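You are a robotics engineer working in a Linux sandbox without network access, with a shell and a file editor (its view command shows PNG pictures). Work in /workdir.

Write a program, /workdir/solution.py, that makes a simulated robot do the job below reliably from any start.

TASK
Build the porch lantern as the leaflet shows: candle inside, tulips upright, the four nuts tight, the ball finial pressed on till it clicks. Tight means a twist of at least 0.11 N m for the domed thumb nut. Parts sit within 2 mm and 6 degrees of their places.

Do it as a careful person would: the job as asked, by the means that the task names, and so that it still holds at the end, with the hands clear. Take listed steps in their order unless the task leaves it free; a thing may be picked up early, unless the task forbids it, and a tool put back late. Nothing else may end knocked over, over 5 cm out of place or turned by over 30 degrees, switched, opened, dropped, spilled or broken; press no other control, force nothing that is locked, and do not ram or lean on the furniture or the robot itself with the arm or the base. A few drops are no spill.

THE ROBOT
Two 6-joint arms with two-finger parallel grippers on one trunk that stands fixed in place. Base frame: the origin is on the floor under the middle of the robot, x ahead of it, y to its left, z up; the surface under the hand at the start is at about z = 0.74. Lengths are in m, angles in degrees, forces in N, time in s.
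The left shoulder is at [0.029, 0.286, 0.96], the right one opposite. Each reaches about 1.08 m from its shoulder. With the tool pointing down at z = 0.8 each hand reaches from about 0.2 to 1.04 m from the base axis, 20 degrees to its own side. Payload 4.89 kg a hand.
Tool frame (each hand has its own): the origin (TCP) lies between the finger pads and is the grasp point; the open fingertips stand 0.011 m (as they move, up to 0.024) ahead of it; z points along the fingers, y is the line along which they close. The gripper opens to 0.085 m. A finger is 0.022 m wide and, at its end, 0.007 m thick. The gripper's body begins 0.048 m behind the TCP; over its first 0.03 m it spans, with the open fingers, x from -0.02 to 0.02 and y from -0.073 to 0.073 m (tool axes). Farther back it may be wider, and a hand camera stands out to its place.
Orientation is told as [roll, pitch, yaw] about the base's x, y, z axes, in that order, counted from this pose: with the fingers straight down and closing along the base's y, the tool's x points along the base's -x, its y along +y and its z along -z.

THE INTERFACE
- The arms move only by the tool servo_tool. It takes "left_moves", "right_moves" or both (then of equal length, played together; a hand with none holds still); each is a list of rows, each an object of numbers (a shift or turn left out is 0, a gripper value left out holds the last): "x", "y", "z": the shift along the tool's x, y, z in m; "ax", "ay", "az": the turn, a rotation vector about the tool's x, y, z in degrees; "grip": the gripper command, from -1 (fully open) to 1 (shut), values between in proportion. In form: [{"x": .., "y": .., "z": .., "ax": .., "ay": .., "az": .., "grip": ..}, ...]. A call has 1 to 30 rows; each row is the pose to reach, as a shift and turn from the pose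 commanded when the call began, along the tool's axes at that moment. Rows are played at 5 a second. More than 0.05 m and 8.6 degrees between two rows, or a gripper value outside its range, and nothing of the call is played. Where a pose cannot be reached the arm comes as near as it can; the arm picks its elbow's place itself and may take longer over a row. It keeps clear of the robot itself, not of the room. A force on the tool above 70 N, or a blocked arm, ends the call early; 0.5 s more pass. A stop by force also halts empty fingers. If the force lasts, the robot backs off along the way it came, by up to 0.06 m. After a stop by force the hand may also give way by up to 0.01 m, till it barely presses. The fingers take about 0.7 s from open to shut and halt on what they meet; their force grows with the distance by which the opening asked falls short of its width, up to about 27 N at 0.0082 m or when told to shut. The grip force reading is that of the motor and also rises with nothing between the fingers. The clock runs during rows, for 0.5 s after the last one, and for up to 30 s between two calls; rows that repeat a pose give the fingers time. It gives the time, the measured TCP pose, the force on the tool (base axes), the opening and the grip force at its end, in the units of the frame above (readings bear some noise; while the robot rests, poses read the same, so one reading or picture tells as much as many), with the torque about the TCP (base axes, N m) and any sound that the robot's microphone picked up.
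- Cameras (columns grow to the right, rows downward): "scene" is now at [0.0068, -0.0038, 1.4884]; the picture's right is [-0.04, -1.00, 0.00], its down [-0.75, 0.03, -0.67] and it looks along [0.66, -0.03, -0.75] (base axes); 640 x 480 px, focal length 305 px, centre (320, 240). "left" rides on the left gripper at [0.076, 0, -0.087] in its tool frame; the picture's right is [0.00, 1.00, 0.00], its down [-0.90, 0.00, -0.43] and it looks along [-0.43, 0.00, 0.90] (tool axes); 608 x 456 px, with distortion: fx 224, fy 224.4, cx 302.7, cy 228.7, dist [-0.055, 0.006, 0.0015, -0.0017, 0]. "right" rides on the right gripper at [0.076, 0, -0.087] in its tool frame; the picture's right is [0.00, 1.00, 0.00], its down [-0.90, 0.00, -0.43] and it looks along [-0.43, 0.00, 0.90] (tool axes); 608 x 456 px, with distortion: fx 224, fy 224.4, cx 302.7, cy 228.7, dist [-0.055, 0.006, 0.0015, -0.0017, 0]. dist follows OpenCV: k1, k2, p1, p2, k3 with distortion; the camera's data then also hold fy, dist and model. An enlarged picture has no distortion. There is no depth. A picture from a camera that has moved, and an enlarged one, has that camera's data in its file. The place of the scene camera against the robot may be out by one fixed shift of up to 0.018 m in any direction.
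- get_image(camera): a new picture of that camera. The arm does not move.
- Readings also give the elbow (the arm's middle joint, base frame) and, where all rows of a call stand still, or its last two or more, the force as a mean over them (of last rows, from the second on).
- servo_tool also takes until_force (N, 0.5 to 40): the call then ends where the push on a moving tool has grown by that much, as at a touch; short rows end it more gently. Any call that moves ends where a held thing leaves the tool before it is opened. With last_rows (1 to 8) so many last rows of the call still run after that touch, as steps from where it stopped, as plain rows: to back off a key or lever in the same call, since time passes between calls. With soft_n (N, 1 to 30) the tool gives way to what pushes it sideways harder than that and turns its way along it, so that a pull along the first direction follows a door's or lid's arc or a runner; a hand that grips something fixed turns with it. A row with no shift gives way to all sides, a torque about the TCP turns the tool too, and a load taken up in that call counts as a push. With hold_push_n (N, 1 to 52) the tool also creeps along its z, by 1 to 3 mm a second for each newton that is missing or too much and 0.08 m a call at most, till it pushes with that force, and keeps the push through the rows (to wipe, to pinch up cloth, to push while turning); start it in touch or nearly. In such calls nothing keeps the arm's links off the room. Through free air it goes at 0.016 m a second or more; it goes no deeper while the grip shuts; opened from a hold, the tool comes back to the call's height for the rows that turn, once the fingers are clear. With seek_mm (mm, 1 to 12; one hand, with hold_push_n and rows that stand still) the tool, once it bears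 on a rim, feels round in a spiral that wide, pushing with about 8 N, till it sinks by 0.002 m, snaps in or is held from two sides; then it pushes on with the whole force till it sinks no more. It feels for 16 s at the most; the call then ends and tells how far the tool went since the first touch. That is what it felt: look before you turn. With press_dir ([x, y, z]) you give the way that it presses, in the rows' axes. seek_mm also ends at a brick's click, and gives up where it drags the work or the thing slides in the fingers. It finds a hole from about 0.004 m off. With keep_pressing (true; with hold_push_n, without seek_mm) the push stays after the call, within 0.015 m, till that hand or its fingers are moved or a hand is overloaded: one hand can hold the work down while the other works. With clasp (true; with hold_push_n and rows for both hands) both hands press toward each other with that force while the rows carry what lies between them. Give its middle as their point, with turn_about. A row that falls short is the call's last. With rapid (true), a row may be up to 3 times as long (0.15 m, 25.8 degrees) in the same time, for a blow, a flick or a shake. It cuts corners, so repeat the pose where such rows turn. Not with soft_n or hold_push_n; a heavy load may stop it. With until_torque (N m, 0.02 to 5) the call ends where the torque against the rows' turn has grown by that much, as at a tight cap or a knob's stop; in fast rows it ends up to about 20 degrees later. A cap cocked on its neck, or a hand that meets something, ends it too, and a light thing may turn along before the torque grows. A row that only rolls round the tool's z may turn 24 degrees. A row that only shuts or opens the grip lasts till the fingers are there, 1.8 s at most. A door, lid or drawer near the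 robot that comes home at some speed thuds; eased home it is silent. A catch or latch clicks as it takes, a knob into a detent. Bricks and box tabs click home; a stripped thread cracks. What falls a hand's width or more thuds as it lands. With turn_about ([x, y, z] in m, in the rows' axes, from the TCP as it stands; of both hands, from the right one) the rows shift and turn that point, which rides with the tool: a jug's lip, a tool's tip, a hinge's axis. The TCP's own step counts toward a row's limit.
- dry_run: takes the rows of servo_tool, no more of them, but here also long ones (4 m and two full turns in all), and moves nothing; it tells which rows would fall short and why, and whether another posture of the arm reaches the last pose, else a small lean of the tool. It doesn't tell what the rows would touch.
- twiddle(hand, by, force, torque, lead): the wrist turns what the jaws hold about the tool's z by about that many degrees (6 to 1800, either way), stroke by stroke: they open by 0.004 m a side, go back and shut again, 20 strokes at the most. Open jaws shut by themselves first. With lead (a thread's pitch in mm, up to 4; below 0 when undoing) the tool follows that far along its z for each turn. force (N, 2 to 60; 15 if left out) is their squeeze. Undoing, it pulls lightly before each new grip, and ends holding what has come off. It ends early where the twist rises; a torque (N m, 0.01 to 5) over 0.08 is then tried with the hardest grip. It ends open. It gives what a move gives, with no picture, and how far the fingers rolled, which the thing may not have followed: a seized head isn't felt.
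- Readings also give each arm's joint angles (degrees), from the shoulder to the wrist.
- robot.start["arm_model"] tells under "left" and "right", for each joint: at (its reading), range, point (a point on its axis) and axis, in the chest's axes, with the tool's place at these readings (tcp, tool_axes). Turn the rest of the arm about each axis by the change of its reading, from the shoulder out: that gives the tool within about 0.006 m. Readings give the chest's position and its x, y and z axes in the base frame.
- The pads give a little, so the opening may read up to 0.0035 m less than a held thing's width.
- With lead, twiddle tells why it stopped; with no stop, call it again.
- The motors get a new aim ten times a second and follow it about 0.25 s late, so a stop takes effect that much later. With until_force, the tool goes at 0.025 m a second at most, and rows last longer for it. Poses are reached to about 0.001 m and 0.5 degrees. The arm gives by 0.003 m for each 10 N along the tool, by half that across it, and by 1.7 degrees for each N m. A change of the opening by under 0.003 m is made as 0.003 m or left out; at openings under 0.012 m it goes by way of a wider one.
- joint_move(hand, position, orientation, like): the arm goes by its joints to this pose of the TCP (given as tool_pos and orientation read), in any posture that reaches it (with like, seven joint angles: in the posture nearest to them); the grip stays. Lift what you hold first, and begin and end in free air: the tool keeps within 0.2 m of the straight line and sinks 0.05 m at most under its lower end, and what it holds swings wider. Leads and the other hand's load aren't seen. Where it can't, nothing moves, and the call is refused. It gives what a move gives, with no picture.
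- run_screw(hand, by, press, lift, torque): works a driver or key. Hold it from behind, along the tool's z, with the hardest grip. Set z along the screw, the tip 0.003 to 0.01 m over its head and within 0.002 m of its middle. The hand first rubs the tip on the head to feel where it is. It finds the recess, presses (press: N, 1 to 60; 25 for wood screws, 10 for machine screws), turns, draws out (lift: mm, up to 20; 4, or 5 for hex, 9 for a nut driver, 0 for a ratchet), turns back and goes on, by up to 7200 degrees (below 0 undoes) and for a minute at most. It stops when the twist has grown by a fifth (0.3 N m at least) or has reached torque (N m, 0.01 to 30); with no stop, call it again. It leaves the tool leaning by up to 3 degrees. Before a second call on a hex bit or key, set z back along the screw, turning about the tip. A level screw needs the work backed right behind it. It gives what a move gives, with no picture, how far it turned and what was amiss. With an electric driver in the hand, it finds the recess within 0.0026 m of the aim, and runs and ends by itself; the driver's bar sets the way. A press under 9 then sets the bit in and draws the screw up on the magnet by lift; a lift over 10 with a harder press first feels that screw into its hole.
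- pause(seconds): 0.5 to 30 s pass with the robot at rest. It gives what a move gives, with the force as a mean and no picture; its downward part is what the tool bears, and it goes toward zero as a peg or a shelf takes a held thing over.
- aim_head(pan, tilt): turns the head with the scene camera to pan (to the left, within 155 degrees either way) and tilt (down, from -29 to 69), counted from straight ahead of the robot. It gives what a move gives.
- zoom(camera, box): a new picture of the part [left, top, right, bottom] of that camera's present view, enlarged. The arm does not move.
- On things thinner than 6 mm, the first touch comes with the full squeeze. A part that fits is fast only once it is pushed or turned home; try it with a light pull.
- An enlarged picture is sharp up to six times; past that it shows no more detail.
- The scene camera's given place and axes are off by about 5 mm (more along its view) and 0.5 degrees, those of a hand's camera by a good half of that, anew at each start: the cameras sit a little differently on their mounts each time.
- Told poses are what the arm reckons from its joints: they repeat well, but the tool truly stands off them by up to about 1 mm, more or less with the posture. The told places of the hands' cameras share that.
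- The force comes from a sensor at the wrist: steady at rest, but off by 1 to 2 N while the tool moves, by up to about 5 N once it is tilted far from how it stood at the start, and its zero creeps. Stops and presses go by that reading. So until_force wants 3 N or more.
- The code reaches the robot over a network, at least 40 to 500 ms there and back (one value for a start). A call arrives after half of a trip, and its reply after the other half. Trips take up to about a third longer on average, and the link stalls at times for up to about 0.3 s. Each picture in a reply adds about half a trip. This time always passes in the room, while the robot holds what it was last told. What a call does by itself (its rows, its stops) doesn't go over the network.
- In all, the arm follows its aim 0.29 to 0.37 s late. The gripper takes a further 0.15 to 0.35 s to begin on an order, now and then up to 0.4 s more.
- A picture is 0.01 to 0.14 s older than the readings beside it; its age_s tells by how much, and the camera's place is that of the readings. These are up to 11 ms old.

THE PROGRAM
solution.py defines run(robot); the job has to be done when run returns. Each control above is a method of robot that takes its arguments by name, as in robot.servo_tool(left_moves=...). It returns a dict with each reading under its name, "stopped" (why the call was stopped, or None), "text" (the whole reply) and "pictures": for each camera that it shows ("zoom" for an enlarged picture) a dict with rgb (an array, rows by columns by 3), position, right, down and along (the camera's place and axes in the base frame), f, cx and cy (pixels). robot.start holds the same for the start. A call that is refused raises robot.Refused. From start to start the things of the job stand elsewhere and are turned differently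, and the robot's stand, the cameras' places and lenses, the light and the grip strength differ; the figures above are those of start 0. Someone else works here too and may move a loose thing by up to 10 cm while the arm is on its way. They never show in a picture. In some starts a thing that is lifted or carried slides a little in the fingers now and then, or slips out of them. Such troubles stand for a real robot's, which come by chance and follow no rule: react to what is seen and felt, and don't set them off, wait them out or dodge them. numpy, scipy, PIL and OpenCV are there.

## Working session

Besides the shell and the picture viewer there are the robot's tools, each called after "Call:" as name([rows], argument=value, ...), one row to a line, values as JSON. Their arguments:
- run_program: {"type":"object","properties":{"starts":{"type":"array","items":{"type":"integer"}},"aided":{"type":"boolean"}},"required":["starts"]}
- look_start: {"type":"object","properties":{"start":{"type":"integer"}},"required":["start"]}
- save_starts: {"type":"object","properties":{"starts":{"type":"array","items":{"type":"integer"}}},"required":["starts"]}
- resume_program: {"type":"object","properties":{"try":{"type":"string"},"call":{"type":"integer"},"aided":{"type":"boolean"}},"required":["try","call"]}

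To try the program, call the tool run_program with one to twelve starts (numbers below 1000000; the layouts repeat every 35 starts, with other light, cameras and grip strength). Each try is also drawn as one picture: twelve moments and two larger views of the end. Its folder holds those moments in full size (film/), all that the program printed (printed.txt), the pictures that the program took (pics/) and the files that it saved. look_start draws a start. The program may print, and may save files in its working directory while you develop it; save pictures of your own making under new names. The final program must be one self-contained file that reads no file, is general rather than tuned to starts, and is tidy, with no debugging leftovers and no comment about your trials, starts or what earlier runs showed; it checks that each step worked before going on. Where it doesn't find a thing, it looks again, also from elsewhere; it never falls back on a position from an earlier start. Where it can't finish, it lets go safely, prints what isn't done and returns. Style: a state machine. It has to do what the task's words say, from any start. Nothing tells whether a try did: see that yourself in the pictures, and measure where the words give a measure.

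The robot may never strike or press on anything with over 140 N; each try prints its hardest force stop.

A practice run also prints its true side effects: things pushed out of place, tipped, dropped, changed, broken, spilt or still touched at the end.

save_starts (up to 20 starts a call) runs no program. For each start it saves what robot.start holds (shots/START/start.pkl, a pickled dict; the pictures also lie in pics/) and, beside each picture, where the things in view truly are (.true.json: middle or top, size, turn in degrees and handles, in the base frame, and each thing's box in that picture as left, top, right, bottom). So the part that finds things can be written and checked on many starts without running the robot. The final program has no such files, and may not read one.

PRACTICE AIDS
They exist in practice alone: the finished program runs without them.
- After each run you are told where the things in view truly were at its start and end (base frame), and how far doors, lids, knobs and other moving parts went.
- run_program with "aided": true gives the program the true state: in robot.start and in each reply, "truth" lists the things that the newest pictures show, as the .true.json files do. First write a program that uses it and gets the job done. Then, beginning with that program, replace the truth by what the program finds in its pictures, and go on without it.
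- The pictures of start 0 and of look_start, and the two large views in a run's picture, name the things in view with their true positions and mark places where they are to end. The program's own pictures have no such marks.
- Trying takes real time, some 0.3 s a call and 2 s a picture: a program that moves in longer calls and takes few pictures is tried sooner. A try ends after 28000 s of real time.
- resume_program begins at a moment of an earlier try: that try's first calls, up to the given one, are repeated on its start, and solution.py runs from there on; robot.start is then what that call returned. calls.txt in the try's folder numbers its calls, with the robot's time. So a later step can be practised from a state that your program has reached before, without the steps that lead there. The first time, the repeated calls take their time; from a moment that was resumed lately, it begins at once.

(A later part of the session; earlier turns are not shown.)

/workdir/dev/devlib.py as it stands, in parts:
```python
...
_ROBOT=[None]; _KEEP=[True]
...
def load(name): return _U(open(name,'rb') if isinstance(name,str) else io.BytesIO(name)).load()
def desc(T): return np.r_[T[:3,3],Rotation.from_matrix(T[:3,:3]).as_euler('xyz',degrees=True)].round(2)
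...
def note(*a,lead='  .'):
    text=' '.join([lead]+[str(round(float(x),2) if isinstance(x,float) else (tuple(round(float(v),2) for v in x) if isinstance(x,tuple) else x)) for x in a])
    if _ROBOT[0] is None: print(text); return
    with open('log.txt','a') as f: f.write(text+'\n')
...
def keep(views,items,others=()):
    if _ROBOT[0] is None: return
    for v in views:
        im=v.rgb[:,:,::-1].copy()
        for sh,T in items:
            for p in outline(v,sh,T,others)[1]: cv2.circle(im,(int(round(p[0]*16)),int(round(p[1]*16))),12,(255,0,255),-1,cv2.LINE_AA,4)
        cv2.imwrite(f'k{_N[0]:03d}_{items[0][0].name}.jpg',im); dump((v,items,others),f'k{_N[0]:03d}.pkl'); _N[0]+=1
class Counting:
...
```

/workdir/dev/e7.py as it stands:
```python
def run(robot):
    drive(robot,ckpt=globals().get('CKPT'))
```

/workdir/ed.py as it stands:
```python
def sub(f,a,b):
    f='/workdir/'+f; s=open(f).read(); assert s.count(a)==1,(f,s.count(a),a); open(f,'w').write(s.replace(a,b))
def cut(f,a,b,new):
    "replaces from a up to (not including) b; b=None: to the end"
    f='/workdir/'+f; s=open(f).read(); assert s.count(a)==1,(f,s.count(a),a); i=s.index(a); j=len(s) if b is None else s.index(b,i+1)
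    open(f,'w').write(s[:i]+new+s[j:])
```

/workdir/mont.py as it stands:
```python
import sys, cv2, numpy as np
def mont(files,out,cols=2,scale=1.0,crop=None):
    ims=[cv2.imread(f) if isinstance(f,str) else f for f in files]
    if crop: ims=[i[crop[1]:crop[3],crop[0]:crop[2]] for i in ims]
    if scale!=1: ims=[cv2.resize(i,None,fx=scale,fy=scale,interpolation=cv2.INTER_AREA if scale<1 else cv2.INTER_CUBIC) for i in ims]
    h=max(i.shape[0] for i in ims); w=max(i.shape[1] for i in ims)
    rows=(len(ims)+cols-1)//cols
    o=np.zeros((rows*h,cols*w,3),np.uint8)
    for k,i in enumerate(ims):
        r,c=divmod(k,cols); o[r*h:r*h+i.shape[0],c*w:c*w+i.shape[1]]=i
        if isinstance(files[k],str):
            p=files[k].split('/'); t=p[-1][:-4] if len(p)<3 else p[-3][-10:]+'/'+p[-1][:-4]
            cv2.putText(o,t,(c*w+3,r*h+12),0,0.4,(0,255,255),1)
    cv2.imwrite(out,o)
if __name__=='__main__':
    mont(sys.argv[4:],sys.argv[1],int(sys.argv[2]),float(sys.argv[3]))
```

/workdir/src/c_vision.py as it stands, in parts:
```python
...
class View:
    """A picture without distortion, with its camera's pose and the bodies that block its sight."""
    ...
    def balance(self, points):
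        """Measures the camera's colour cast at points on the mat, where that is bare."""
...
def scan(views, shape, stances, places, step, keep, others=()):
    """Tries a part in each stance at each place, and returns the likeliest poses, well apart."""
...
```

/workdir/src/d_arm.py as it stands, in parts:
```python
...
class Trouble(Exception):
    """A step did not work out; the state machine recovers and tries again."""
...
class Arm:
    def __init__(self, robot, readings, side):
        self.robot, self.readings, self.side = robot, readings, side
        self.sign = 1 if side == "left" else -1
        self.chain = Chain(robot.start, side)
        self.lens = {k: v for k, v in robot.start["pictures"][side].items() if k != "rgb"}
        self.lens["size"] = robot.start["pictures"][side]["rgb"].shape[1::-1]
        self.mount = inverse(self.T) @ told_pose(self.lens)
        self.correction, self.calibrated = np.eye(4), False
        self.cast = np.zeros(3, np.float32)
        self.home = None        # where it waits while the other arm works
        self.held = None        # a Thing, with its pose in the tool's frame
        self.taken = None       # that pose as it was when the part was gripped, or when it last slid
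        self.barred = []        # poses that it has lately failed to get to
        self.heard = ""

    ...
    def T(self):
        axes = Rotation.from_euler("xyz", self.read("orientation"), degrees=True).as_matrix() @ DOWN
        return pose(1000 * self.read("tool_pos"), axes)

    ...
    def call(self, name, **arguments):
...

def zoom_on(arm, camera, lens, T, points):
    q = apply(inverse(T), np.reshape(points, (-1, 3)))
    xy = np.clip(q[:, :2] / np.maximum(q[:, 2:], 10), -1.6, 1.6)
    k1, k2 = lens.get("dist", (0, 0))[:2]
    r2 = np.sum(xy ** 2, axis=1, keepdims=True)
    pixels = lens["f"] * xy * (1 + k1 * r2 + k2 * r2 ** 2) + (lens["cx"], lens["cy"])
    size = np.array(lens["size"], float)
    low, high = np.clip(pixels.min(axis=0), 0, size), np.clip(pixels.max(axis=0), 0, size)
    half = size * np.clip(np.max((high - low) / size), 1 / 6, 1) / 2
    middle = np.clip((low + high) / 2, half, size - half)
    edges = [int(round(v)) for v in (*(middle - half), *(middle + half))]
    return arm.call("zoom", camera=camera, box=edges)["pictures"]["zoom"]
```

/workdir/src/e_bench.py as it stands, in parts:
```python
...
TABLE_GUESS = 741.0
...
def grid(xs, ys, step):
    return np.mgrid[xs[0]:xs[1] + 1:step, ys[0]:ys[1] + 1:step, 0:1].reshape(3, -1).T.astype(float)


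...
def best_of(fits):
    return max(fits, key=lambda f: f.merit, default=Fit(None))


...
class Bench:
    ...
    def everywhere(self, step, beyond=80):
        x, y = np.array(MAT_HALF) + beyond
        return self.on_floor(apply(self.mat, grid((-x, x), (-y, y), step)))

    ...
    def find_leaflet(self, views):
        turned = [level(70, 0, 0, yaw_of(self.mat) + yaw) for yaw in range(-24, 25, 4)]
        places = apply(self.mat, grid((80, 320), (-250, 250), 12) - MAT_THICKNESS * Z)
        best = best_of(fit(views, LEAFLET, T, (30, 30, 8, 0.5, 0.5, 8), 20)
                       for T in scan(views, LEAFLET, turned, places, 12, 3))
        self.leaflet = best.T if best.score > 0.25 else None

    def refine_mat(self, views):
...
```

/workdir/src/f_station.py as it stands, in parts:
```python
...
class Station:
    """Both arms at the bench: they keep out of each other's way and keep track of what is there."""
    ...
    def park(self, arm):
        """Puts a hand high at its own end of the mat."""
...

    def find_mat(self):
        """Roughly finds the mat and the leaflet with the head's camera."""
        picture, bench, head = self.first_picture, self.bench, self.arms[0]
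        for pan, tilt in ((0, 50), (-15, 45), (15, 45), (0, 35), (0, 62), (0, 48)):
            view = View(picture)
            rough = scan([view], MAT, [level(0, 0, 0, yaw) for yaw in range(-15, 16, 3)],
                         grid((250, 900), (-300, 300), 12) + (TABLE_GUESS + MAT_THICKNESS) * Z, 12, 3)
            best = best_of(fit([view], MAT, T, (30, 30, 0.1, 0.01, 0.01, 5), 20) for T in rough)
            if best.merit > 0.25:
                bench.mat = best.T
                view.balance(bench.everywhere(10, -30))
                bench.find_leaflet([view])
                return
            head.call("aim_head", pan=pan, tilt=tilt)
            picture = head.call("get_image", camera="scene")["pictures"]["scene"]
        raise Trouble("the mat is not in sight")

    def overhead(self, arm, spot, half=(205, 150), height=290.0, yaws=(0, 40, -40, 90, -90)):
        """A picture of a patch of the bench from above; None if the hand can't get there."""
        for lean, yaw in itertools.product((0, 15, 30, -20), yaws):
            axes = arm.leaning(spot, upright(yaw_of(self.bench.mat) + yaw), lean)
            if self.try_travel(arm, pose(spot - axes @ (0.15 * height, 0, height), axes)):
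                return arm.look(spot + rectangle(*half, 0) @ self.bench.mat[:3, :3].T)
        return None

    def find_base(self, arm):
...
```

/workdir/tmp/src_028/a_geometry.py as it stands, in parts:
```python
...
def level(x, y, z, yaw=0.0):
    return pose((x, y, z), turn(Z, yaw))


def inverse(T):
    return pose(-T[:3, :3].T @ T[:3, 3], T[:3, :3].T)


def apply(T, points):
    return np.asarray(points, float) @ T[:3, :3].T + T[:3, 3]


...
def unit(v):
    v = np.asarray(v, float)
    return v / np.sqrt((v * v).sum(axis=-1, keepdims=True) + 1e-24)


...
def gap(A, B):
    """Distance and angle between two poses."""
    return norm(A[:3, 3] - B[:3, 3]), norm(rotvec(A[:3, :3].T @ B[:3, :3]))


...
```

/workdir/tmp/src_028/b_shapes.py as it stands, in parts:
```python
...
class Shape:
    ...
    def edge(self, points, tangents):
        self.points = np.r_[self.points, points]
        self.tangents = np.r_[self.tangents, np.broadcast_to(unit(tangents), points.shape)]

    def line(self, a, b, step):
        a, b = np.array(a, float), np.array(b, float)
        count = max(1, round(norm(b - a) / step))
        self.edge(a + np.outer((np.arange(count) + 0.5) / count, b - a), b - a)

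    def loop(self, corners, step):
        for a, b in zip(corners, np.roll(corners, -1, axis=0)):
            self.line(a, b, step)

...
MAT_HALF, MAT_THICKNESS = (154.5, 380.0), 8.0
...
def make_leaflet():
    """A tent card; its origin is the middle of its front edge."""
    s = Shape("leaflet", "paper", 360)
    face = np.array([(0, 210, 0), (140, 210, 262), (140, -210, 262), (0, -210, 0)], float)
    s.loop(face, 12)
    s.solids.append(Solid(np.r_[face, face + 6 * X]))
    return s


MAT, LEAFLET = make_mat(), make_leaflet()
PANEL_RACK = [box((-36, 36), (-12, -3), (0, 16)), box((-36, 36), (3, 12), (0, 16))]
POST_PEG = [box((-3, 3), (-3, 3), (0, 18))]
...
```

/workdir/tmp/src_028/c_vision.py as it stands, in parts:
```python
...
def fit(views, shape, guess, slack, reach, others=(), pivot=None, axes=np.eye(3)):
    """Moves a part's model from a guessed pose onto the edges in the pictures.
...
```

View /workdir/tmp/m.png

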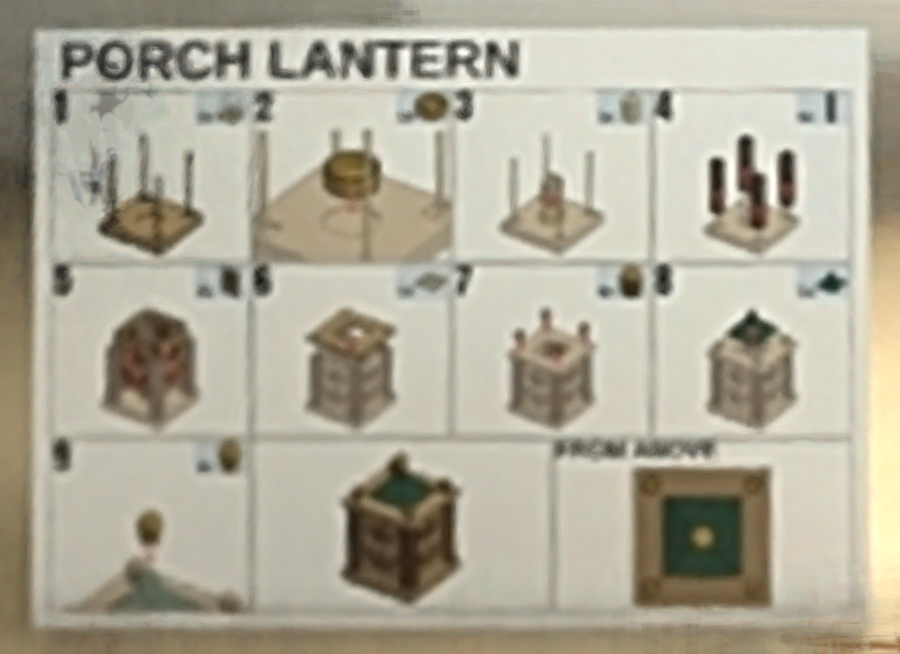

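```bash
cd /workdir; python3 - <<'E'
from ed import *
sub('src/b_shapes.py','''    """A tent card; its origin is the middle of its front edge."""''','''    """A tent card with a printed grid; its origin is the middle of its front edge."""''')
sub('src/b_shapes.py','''    s.loop(face, 12)
''','''    s.loop(face, 12)
    up = unit(face[1] - face[0])
    for height in (92.5, 180.5, 267):
        s.line(height * up - 200 * Y, height * up + 200 * Y, 12)
    for aside in (-101, -1, 99):
        s.line(92.5 * up + aside * Y, 267 * up + aside * Y, 8)
''')
sub('src/e_bench.py','scan(views, LEAFLET, turned, places, 12, 3))','scan(views, LEAFLET, turned, places, 12, 8))')
E
ls runs/030_start10/pics | head -8; cd dev; cat > t_lf3.py <<'E'
from off import *
import off
class R:
    def __init__(s,start): s.start=start
st=pickle.load(open(f'/workdir/shots/0/start.pkl','rb'))
pics=[(n,pickle.load(open(f'/workdir/shots/{n}/start.pkl','rb'))['pictures']['scene']) for n in range(25)]
for f in sorted(glob.glob('/workdir/runs/0[23][0-9]_start*/pics/*_scene.json')):
    n=int(f.split('start')[1].split('/')[0])
    if n>=35 and n not in [a for a,_ in pics]:
        p=json.load(open(f)); p['rgb']=cv2.imread(f[:-4]+'png')[:,:,::-1]; pics.append((n,p))
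_fit=off.fit; seen=[]
def spy(views,shape,*a,**k):
    f=_fit(views,shape,*a,**k)
    if shape is LEAFLET: seen.append(f)
    return f
off.fit=spy
for n,p in pics:
    s=Station(R(st)); s.first_picture=p; seen.clear(); s.find_mat(); b=s.bench
    top=best_of(seen); far=best_of(f for f in seen if gap(f.T,top.T)[0]>40)
    print(n,n%35,round(top.merit,2),round(far.merit,2),desc(inverse(b.mat)@b.leaflet)[[0,1,2,5]].round())
E
time python3 t_lf3.py | paste - -
```

```text
000_left.json
000_left.png
000_right.json
000_right.png
000_scene.json
000_scene.png
004_zoom.json
004_zoom.png
0 0 0.57 0.49 [229. -26.  -8.  -9.]	1 1 0.61 0.49 [193.  55. -14.  -3.]
2 2 0.6 0.47 [217. -49.  -5.  -2.]	3 3 0.52 0.46 [213.  50.  -2.  -1.]
4 4 0.53 0.47 [230.  26.   2.  -2.]	5 5 0.55 0.46 [198. -38.  -2.  -1.]
6 6 0.54 0.47 [202.  73.  -1.  -7.]	7 7 0.49 0.46 [207.  43.  -6.   3.]
8 8 0.53 0.45 [190.  58.  -3.  -2.]	9 9 0.57 0.45 [216.  -9.  -0.  -9.]
10 10 0.56 0.46 [220.  74. -11.  -7.]	11 11 0.54 0.47 [227.  84.  -6.  -2.]
12 12 0.54 0.44 [196. -39.   2.  -1.]	13 13 0.57 0.47 [191.  65.   3.   2.]
14 14 0.54 0.43 [207.   4.  -2.  -6.]	15 15 0.62 0.51 [220. -66.  -8.   4.]
16 16 0.63 0.5 [216.  73.   3.   3.]	17 17 0.58 0.49 [218.  41.  -8.   7.]
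18 18 0.6 0.52 [210.  66.  -5.   8.]	19 19 0.64 0.5 [201.  38.   0.  -5.]
20 20 0.48 0.42 [224.  13. -15. -10.]	21 21 0.59 0.48 [196.  10.  -7.   2.]
22 22 0.61 0.49 [225. -20.   1.  12.]	23 23 0.62 0.52 [194. -26.  -8.   4.]
24 24 0.53 0.48 [215.  96.  -4. -10.]	35 0 0.57 0.47 [231. -28.  -5. -10.]
36 1 0.48 0.42 [186.  42.   2.  -1.]	38 3 0.58 0.48 [205.  53.  12.  -3.]
41 6 0.56 0.47 [205.  70.  -3.  -8.]	42 7 0.59 0.5 [207.  42. -10.   0.]
43 8 0.54 0.48 [181.  61.   3.  -4.]	44 9 0.57 0.48 [215. -15.  -6. -10.]
45 10 0.53 0.43 [218.  63.  -6.  -5.]	49 14 0.57 0.46 [205.   1.   3.  -4.]
51 16 0.59 0.48 [223.  87. -11.   2.]	70 0 0.52 0.44 [220. -28.   6.  -9.]
71 1 0.53 0.49 [189.  41.  -7.  -1.]	72 2 0.54 0.44 [217. -52.  -5.  -1.]
73 3 0.58 0.5 [212.  52.  -5.  -1.]	74 4 0.55 0.48 [225.  19.   3.   2.]
76 6 0.52 0.45 [208.  70.  -7.  -4.]	77 7 0.5 0.47 [203.  47.   2.   1.]
78 8 0.54 0.47 [189.  62. -10.  -3.]	
real	0m24.515s
user	0m22.528s
sys	0m2.154s
```

```bash
cd /workdir; python3 - <<'E'
from ed import *
cut('src/f_station.py','    def find_mat(self):','    def overhead','''    def find_mat(self):
        """Roughly finds the mat with the head's camera, and then the leaflet."""
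        picture, bench, head = self.first_picture, self.bench, self.arms[0]
        for pan, tilt in ((0, 50), (-15, 45), (15, 45), (0, 35), (0, 62), (0, 48)):
            view = View(picture)
            rough = scan([view], MAT, [level(0, 0, 0, yaw) for yaw in range(-15, 16, 3)],
                         grid((250, 900), (-300, 300), 12) + (TABLE_GUESS + MAT_THICKNESS) * Z, 12, 3)
            best = best_of(fit([view], MAT, T, (30, 30, 0.1, 0.01, 0.01, 5), 20) for T in rough)
            if best.merit > 0.25:
                bench.mat = best.T
                return self.find_leaflet(view, lens_of(picture))
            head.call("aim_head", pan=pan, tilt=tilt)
            picture = head.call("get_image", camera="scene")["pictures"]["scene"]
        raise Trouble("the mat is not in sight")

    def find_leaflet(self, view, lens):
        """Looks for it behind the mat: in the head's view, and again more closely with the arms out of the way."""
        bench, cast = self.bench, view.balance(self.bench.everywhere(10, -30))
        bench.find_leaflet([view])
        for arm in self.arms:
            self.park(arm)
        area = apply(bench.mat, [(x, y, z) for x, z in ((140, 0), (400, 290)) for y in (-380, 380)])
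        bench.find_leaflet([View(zoom_on(self.arms[0], "scene", lens, view.T, area), cast=cast)])

''')
sub('src/d_arm.py','''        self.lens = {k: v for k, v in robot.start["pictures"][side].items() if k != "rgb"}
        self.lens["size"] = robot.start["pictures"][side]["rgb"].shape[1::-1]
''','''        self.lens = lens_of(robot.start["pictures"][side])
''')
sub('src/d_arm.py','''def zoom_on(arm, camera, lens, T, points):
''','''def lens_of(picture):
    return {"size": picture["rgb"].shape[1::-1], **{k: v for k, v in picture.items() if k != "rgb"}}


def zoom_on(arm, camera, lens, T, points):
    """An enlarged picture of points, by a camera at the pose T."""
''')
sub('src/e_bench.py','''        self.leaflet = best.T if best.score > 0.25 else None
''','''        note("leaflet", desc(inverse(self.mat) @ best.T) if best.score else None, best.score, best.colour)
        keep(views, [(LEAFLET, best.T)])
        self.leaflet = best.T if best.score > 0.25 else self.leaflet
''')
E
cat > dev/e9.py <<'E'
def run(robot):
    robot=Counting(robot); _ROBOT[0]=robot
    s=Station(robot); s.find_mat()
    print(desc(inverse(s.bench.mat)@s.bench.leaflet))
E
./build.sh dev/devlib.py dev/e9.py; grep -n "find_mat\|leaflet" dev/fake.py
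```

```text
20:    F=level(fr['centre'][0]*1000,fr['centre'][1]*1000,749,fr['yaw']+90); b.mat=F@MATOFF; b.leaflet=b.mat@LEAFOFF
33:MATOFF=inverse(level(670,255,749,0))@_j.bench.mat; MATOFF[2,3]=0; LEAFOFF=inverse(_j.bench.mat)@_j.bench.leaflet
62:Station.find_mat=lambda s:None
```

Call:
run_program(starts=[20,7,36,71], aided=true)

```text
start 20: the program ran to its end; ended at 9 s after 3 calls; force stops 0; side effects: none; picture: runs/031_start20/film.png
truly, at the start (base frame, m): lantern base middle [0.677, 0.007, 0.828], turned -90.0 degrees; candle holder middle [0.598, -0.361, 0.758], turned 21.0 degrees; battery candle middle [0.533, 0.116, 0.78], turned 87.0 degrees; grooved corner post middle [0.638, 0.128, 0.809], turned -90.0 degrees; tulip panel middle [0.611, -0.152, 0.807], turned -90.0 degrees; grooved corner post middle [0.718, 0.127, 0.809], turned -90.0 degrees; tulip panel middle [0.656, -0.153, 0.807], turned -90.0 degrees; grooved corner post middle [0.638, 0.188, 0.809], turned 0.0 degrees; tulip panel middle [0.701, -0.153, 0.807], turned -90.0 degrees; grooved corner post middle [0.718, 0.187, 0.809], turned 0.0 degrees; tulip panel middle [0.746, -0.153, 0.807], turned -90.0 degrees; lantern top frame middle [0.714, 0.302, 0.766], turned -90.0 degrees; lantern roof middle [0.724, -0.331, 0.78], turned -139.0 degrees; domed thumb nut middle [0.788, 0.084, 0.756], turned -14.0 degrees; domed thumb nut middle [0.506, -0.023, 0.756], turned 10.0 degrees; domed thumb nut middle [0.509, 0.243, 0.756], turned -126.0 degrees
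truly, at the end (base frame, m): lantern base middle [0.677, 0.007, 0.828], turned -90.0 degrees; candle holder middle [0.598, -0.361, 0.758], turned 21.0 degrees; battery candle middle [0.533, 0.116, 0.78], turned 87.0 degrees; grooved corner post middle [0.638, 0.128, 0.809], turned -90.0 degrees; tulip panel middle [0.611, -0.152, 0.807], turned -90.0 degrees; grooved corner post middle [0.718, 0.127, 0.809], turned -90.0 degrees; tulip panel middle [0.656, -0.153, 0.807], turned -90.0 degrees; grooved corner post middle [0.638, 0.188, 0.809], turned 0.0 degrees; tulip panel middle [0.701, -0.153, 0.807], turned -90.0 degrees; grooved corner post middle [0.718, 0.187, 0.809], turned 0.0 degrees; tulip panel middle [0.746, -0.153, 0.807], turned -90.0 degrees; lantern top frame middle [0.714, 0.302, 0.766], turned -90.0 degrees; lantern roof middle [0.724, -0.331, 0.78], turned -139.0 degrees; domed thumb nut middle [0.788, 0.084, 0.756], turned -14.0 degrees; domed thumb nut middle [0.506, -0.023, 0.756], turned 10.0 degrees; domed thumb nut middle [0.509, 0.243, 0.756], turned -126.0 degrees
[224.23   6.9  -17.63   0.06   1.52  -7.78]

start 7: the program ran to its end; ended at 7 s after 3 calls; force stops 0; side effects: none; picture: runs/031_start7/film.png
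truly, at the start (base frame, m): lantern base middle [0.682, 0.003, 0.828], turned 19.0 degrees; candle holder middle [0.634, -0.334, 0.758], turned -59.0 degrees; battery candle middle [0.519, -0.227, 0.78], turned 94.0 degrees; grooved corner post middle [0.648, 0.141, 0.809], turned -91.0 degrees; tulip panel middle [0.619, -0.139, 0.807], turned -91.0 degrees; grooved corner post middle [0.728, 0.14, 0.809], turned -91.0 degrees; tulip panel middle [0.664, -0.139, 0.807], turned -91.0 degrees; grooved corner post middle [0.649, 0.201, 0.809], turned -1.0 degrees; tulip panel middle [0.709, -0.14, 0.807], turned -91.0 degrees; grooved corner post middle [0.729, 0.2, 0.809], turned -1.0 degrees; tulip panel middle [0.754, -0.141, 0.807], turned -91.0 degrees; lantern top frame middle [0.726, 0.315, 0.766], turned -91.0 degrees; lantern roof middle [0.814, -0.278, 0.778], turned -39.0 degrees; domed thumb nut middle [0.768, 0.126, 0.756], turned 22.0 degrees; domed thumb nut middle [0.525, 0.225, 0.756], turned 71.0 degrees; domed thumb nut middle [0.537, 0.101, 0.756], turned -120.0 degrees
truly, at the end (base frame, m): lantern base middle [0.682, 0.003, 0.828], turned 19.0 degrees; candle holder middle [0.634, -0.334, 0.758], turned -59.0 degrees; battery candle middle [0.519, -0.227, 0.78], turned 94.0 degrees; grooved corner post middle [0.648, 0.141, 0.809], turned -91.0 degrees; tulip panel middle [0.619, -0.139, 0.807], turned -91.0 degrees; grooved corner post middle [0.728, 0.14, 0.809], turned -91.0 degrees; tulip panel middle [0.664, -0.139, 0.807], turned -91.0 degrees; grooved corner post middle [0.649, 0.201, 0.809], turned -1.0 degrees; tulip panel middle [0.709, -0.14, 0.807], turned -91.0 degrees; grooved corner post middle [0.729, 0.2, 0.809],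 turned -1.0 degrees; tulip panel middle [0.754, -0.141, 0.807], turned -91.0 degrees; lantern top frame middle [0.726, 0.315, 0.766], turned -91.0 degrees; lantern roof middle [0.814, -0.278, 0.778], turned -39.0 degrees; domed thumb nut middle [0.768, 0.126, 0.756], turned 22.0 degrees; domed thumb nut middle [0.525, 0.225, 0.756], turned 71.0 degrees; domed thumb nut middle [0.537, 0.101, 0.756], turned -120.0 degrees
[200.97  45.35  -2.61   0.3    1.28   1.17]

start 36: the program ran to its end; ended at 9 s after 3 calls; force stops 0; side effects: none; picture: runs/031_start36/film.png
truly, at the start (base frame, m): lantern base middle [0.575, 0.03, 0.828], turned 91.0 degrees; candle holder middle [0.529, -0.232, 0.758], turned -89.0 degrees; battery candle middle [0.433, -0.186, 0.78], turned -41.0 degrees; grooved corner post middle [0.534, 0.173, 0.809], turned -89.0 degrees; tulip panel middle [0.512, -0.107, 0.807], turned -89.0 degrees; grooved corner post middle [0.614, 0.174, 0.809], turned -89.0 degrees; tulip panel middle [0.557, -0.107, 0.807], turned -89.0 degrees; grooved corner post middle [0.533, 0.233, 0.809], turned 1.0 degrees; tulip panel middle [0.602, -0.106, 0.807], turned -89.0 degrees; grooved corner post middle [0.613, 0.234, 0.809], turned 1.0 degrees; tulip panel middle [0.647, -0.106, 0.807], turned -89.0 degrees; lantern top frame middle [0.607, 0.349, 0.766], turned -89.0 degrees; lantern roof middle [0.591, -0.341, 0.778], turned -49.0 degrees; domed thumb nut middle [0.442, 0.355, 0.756], turned -105.0 degrees; domed thumb nut middle [0.573, 0.231, 0.756], turned -28.0 degrees; domed thumb nut middle [0.475, 0.425, 0.756], turned 82.0 degrees
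truly, at the end (base frame, m): lantern base middle [0.575, 0.03, 0.828], turned 91.0 degrees; candle holder middle [0.529, -0.232, 0.758], turned -89.0 degrees; battery candle middle [0.433, -0.186, 0.78], turned -41.0 degrees; grooved corner post middle [0.534, 0.173, 0.809], turned -89.0 degrees; tulip panel middle [0.512, -0.107, 0.807], turned -89.0 degrees; grooved corner post middle [0.614, 0.174, 0.809], turned -89.0 degrees; tulip panel middle [0.557, -0.107, 0.807], turned -89.0 degrees; grooved corner post middle [0.533, 0.233, 0.809], turned 1.0 degrees; tulip panel middle [0.602, -0.106, 0.807], turned -89.0 degrees; grooved corner post middle [0.613, 0.234, 0.809], turned 1.0 degrees; tulip panel middle [0.647, -0.106, 0.807], turned -89.0 degrees; lantern top frame middle [0.607, 0.349, 0.766], turned -89.0 degrees; lantern roof middle [0.591, -0.341, 0.778], turned -49.0 degrees; domed thumb nut middle [0.442, 0.355, 0.756], turned -105.0 degrees; domed thumb nut middle [0.573, 0.231, 0.756], turned -28.0 degrees; domed thumb nut middle [0.475, 0.425, 0.756], turned 82.0 degrees
[184.51  42.83   2.42  -0.2    1.64  -2.46]

start 71: the program ran to its end; ended at 9 s after 3 calls; force stops 0; side effects: none; picture: runs/031_start71/film.png
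truly, at the start (base frame, m): lantern base middle [0.575, 0.03, 0.828], turned 91.0 degrees; candle holder middle [0.529, -0.232, 0.758], turned -89.0 degrees; battery candle middle [0.433, -0.186, 0.78], turned -41.0 degrees; grooved corner post middle [0.534, 0.173, 0.809], turned -89.0 degrees; tulip panel middle [0.512, -0.107, 0.807], turned -89.0 degrees; grooved corner post middle [0.614, 0.174, 0.809], turned -89.0 degrees; tulip panel middle [0.557, -0.107, 0.807], turned -89.0 degrees; grooved corner post middle [0.533, 0.233, 0.809], turned 1.0 degrees; tulip panel middle [0.602, -0.106, 0.807], turned -89.0 degrees; grooved corner post middle [0.613, 0.234, 0.809], turned 1.0 degrees; tulip panel middle [0.647, -0.106, 0.807], turned -89.0 degrees; lantern top frame middle [0.607, 0.349, 0.766], turned -89.0 degrees; lantern roof middle [0.591, -0.341, 0.778], turned -49.0 degrees; domed thumb nut middle [0.442, 0.355, 0.756], turned -105.0 degrees; domed thumb nut middle [0.573, 0.231, 0.756], turned -28.0 degrees; domed thumb nut middle [0.475, 0.425, 0.756], turned 82.0 degrees
truly, at the end (base frame, m): lantern base middle [0.575, 0.03, 0.828], turned 91.0 degrees; candle holder middle [0.529, -0.232, 0.758], turned -89.0 degrees; battery candle middle [0.433, -0.186, 0.78], turned -41.0 degrees; grooved corner post middle [0.534, 0.173, 0.809], turned -89.0 degrees; tulip panel middle [0.512, -0.107, 0.807], turned -89.0 degrees; grooved corner post middle [0.614, 0.174, 0.809], turned -89.0 degrees; tulip panel middle [0.557, -0.107, 0.807], turned -89.0 degrees; grooved corner post middle [0.533, 0.233, 0.809], turned 1.0 degrees; tulip panel middle [0.602, -0.106, 0.807], turned -89.0 degrees; grooved corner post middle [0.613, 0.234, 0.809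], turned 1.0 degrees; tulip panel middle [0.647, -0.106, 0.807], turned -89.0 degrees; lantern top frame middle [0.607, 0.349, 0.766], turned -89.0 degrees; lantern roof middle [0.591, -0.341, 0.778], turned -49.0 degrees; domed thumb nut middle [0.442, 0.355, 0.756], turned -105.0 degrees; domed thumb nut middle [0.573, 0.231, 0.756], turned -28.0 degrees; domed thumb nut middle [0.475, 0.425, 0.756], turned 82.0 degrees
[190.46  41.15  -8.52  -0.29   1.6   -2.4 ]
```

```bash
cd /workdir; grep -h leaflet runs/031*/log.txt; python3 mont.py tmp/m.png 2 1 runs/031_start*/k001_leaflet.jpg
```

```text
  . leaflet [223.84  12.74 -14.79  -0.24   0.13 -10.32] 0.48 0.88
  . leaflet [224.23   6.9  -17.63   0.06   1.52  -7.78] 0.62 0.8
  . leaflet [185.7   41.9    1.56   0.25   0.26  -1.17] 0.48 0.89
  . leaflet [184.51  42.83   2.42  -0.2    1.64  -2.46] 0.64 0.8
  . leaflet [207.07  43.18  -6.15   0.37  -0.01   2.67] 0.49 0.92
  . leaflet [200.97  45.35  -2.61   0.3    1.28   1.17] 0.64 0.83
  . leaflet [189.23  41.19  -6.88   0.2    0.12  -1.15] 0.53 0.89
  . leaflet [190.46  41.15  -8.52  -0.29   1.6   -2.4 ] 0.68 0.8
```

View /workdir/tmp/m.png

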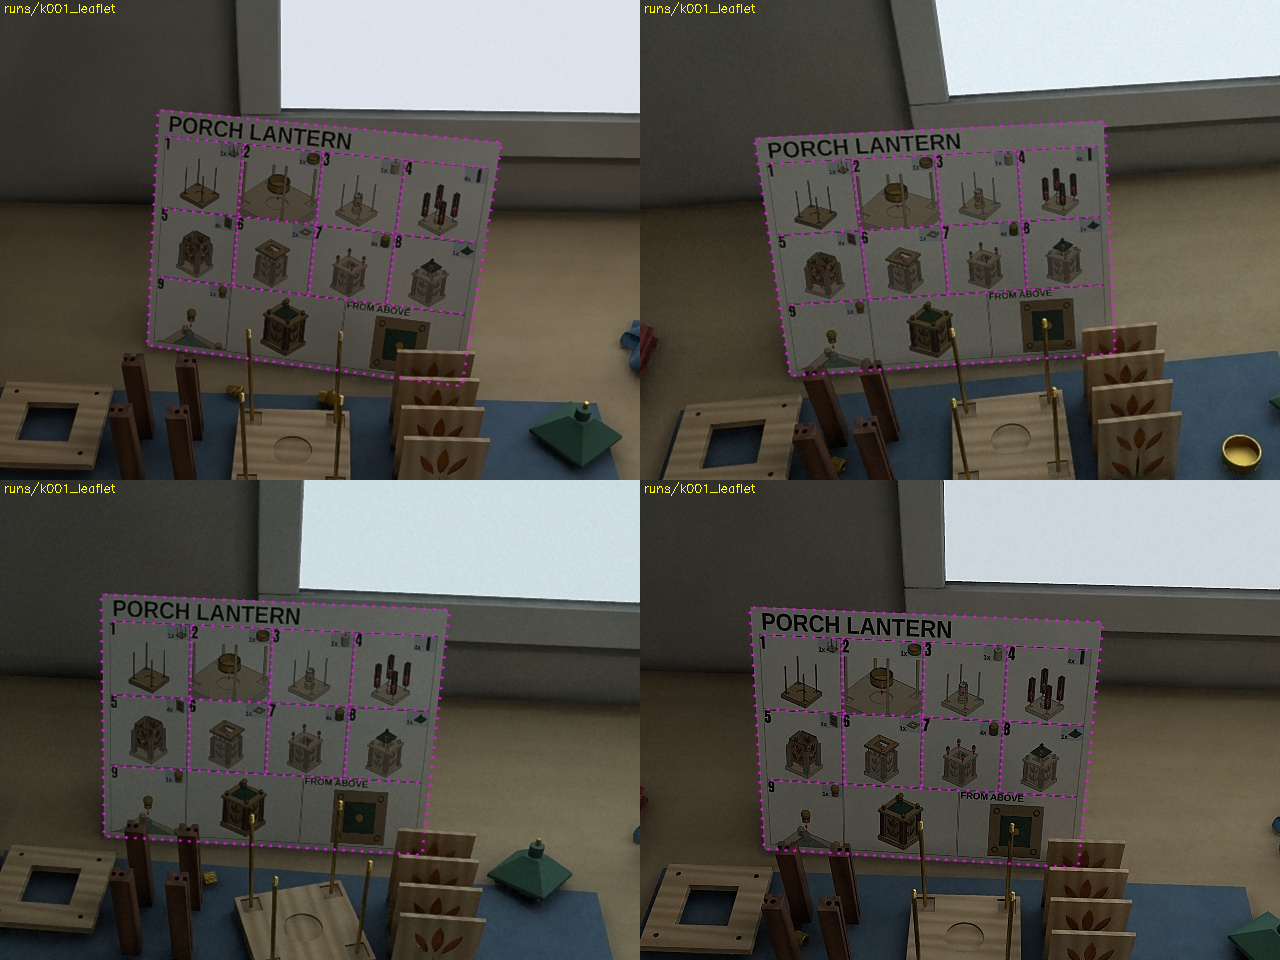

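```bash
cd /workdir; python3 - <<'E'
from ed import *
sub('src/b_shapes.py','(140, 210, 262), (140, -210, 262)','(148.5, 210, 257), (148.5, -210, 257)')
E
sed -n 25,36p dev/fake.py | cut -c1-220
./build.sh dev/devlib.py dev/e7.py; du -sh runs; df -h /workdir | tail -1
```

```text
        elif sh: b.add(sh,level(c[0],c[1],761 if sh is FRAME else b.floor(c,-10),t['yaw']+(90*rng.integers(4) if sh is POST else 0)))
    for sh in KIT:
        while b.missing(sh)>0:
            p=apply(b.mat,(rng.uniform(-170,120),rng.uniform(-380,380),0)); p[2]=b.floor(p)
            P=shifted(resting(sh,LYING.get(sh,90) if sh in SMALL else 0,rng.uniform(0,360)),p)
            if Bodies([(sh.solids,P)]).clearance(Bodies(b.things()),30)>=18: b.add(sh,P)
_j=ck('024_start22',607) if glob.glob('/workdir/runs/024_start22/ck0607*') else load(sorted(glob.glob('/workdir/runs/024_start22/ck*'))[0])[0]
_j=load(sorted(glob.glob('/workdir/runs/024_start22/ck*'))[0])[0]
MATOFF=inverse(level(670,255,749,0))@_j.bench.mat; MATOFF[2,3]=0; LEAFOFF=inverse(_j.bench.mat)@_j.bench.leaflet
def play(self,poses,opening=None,**o):
    poses=list(poses); T=self.T; stop=None
    for P in poses:
5.9G	runs
/dev/vda        252G  7.4G   74G  10% /
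```

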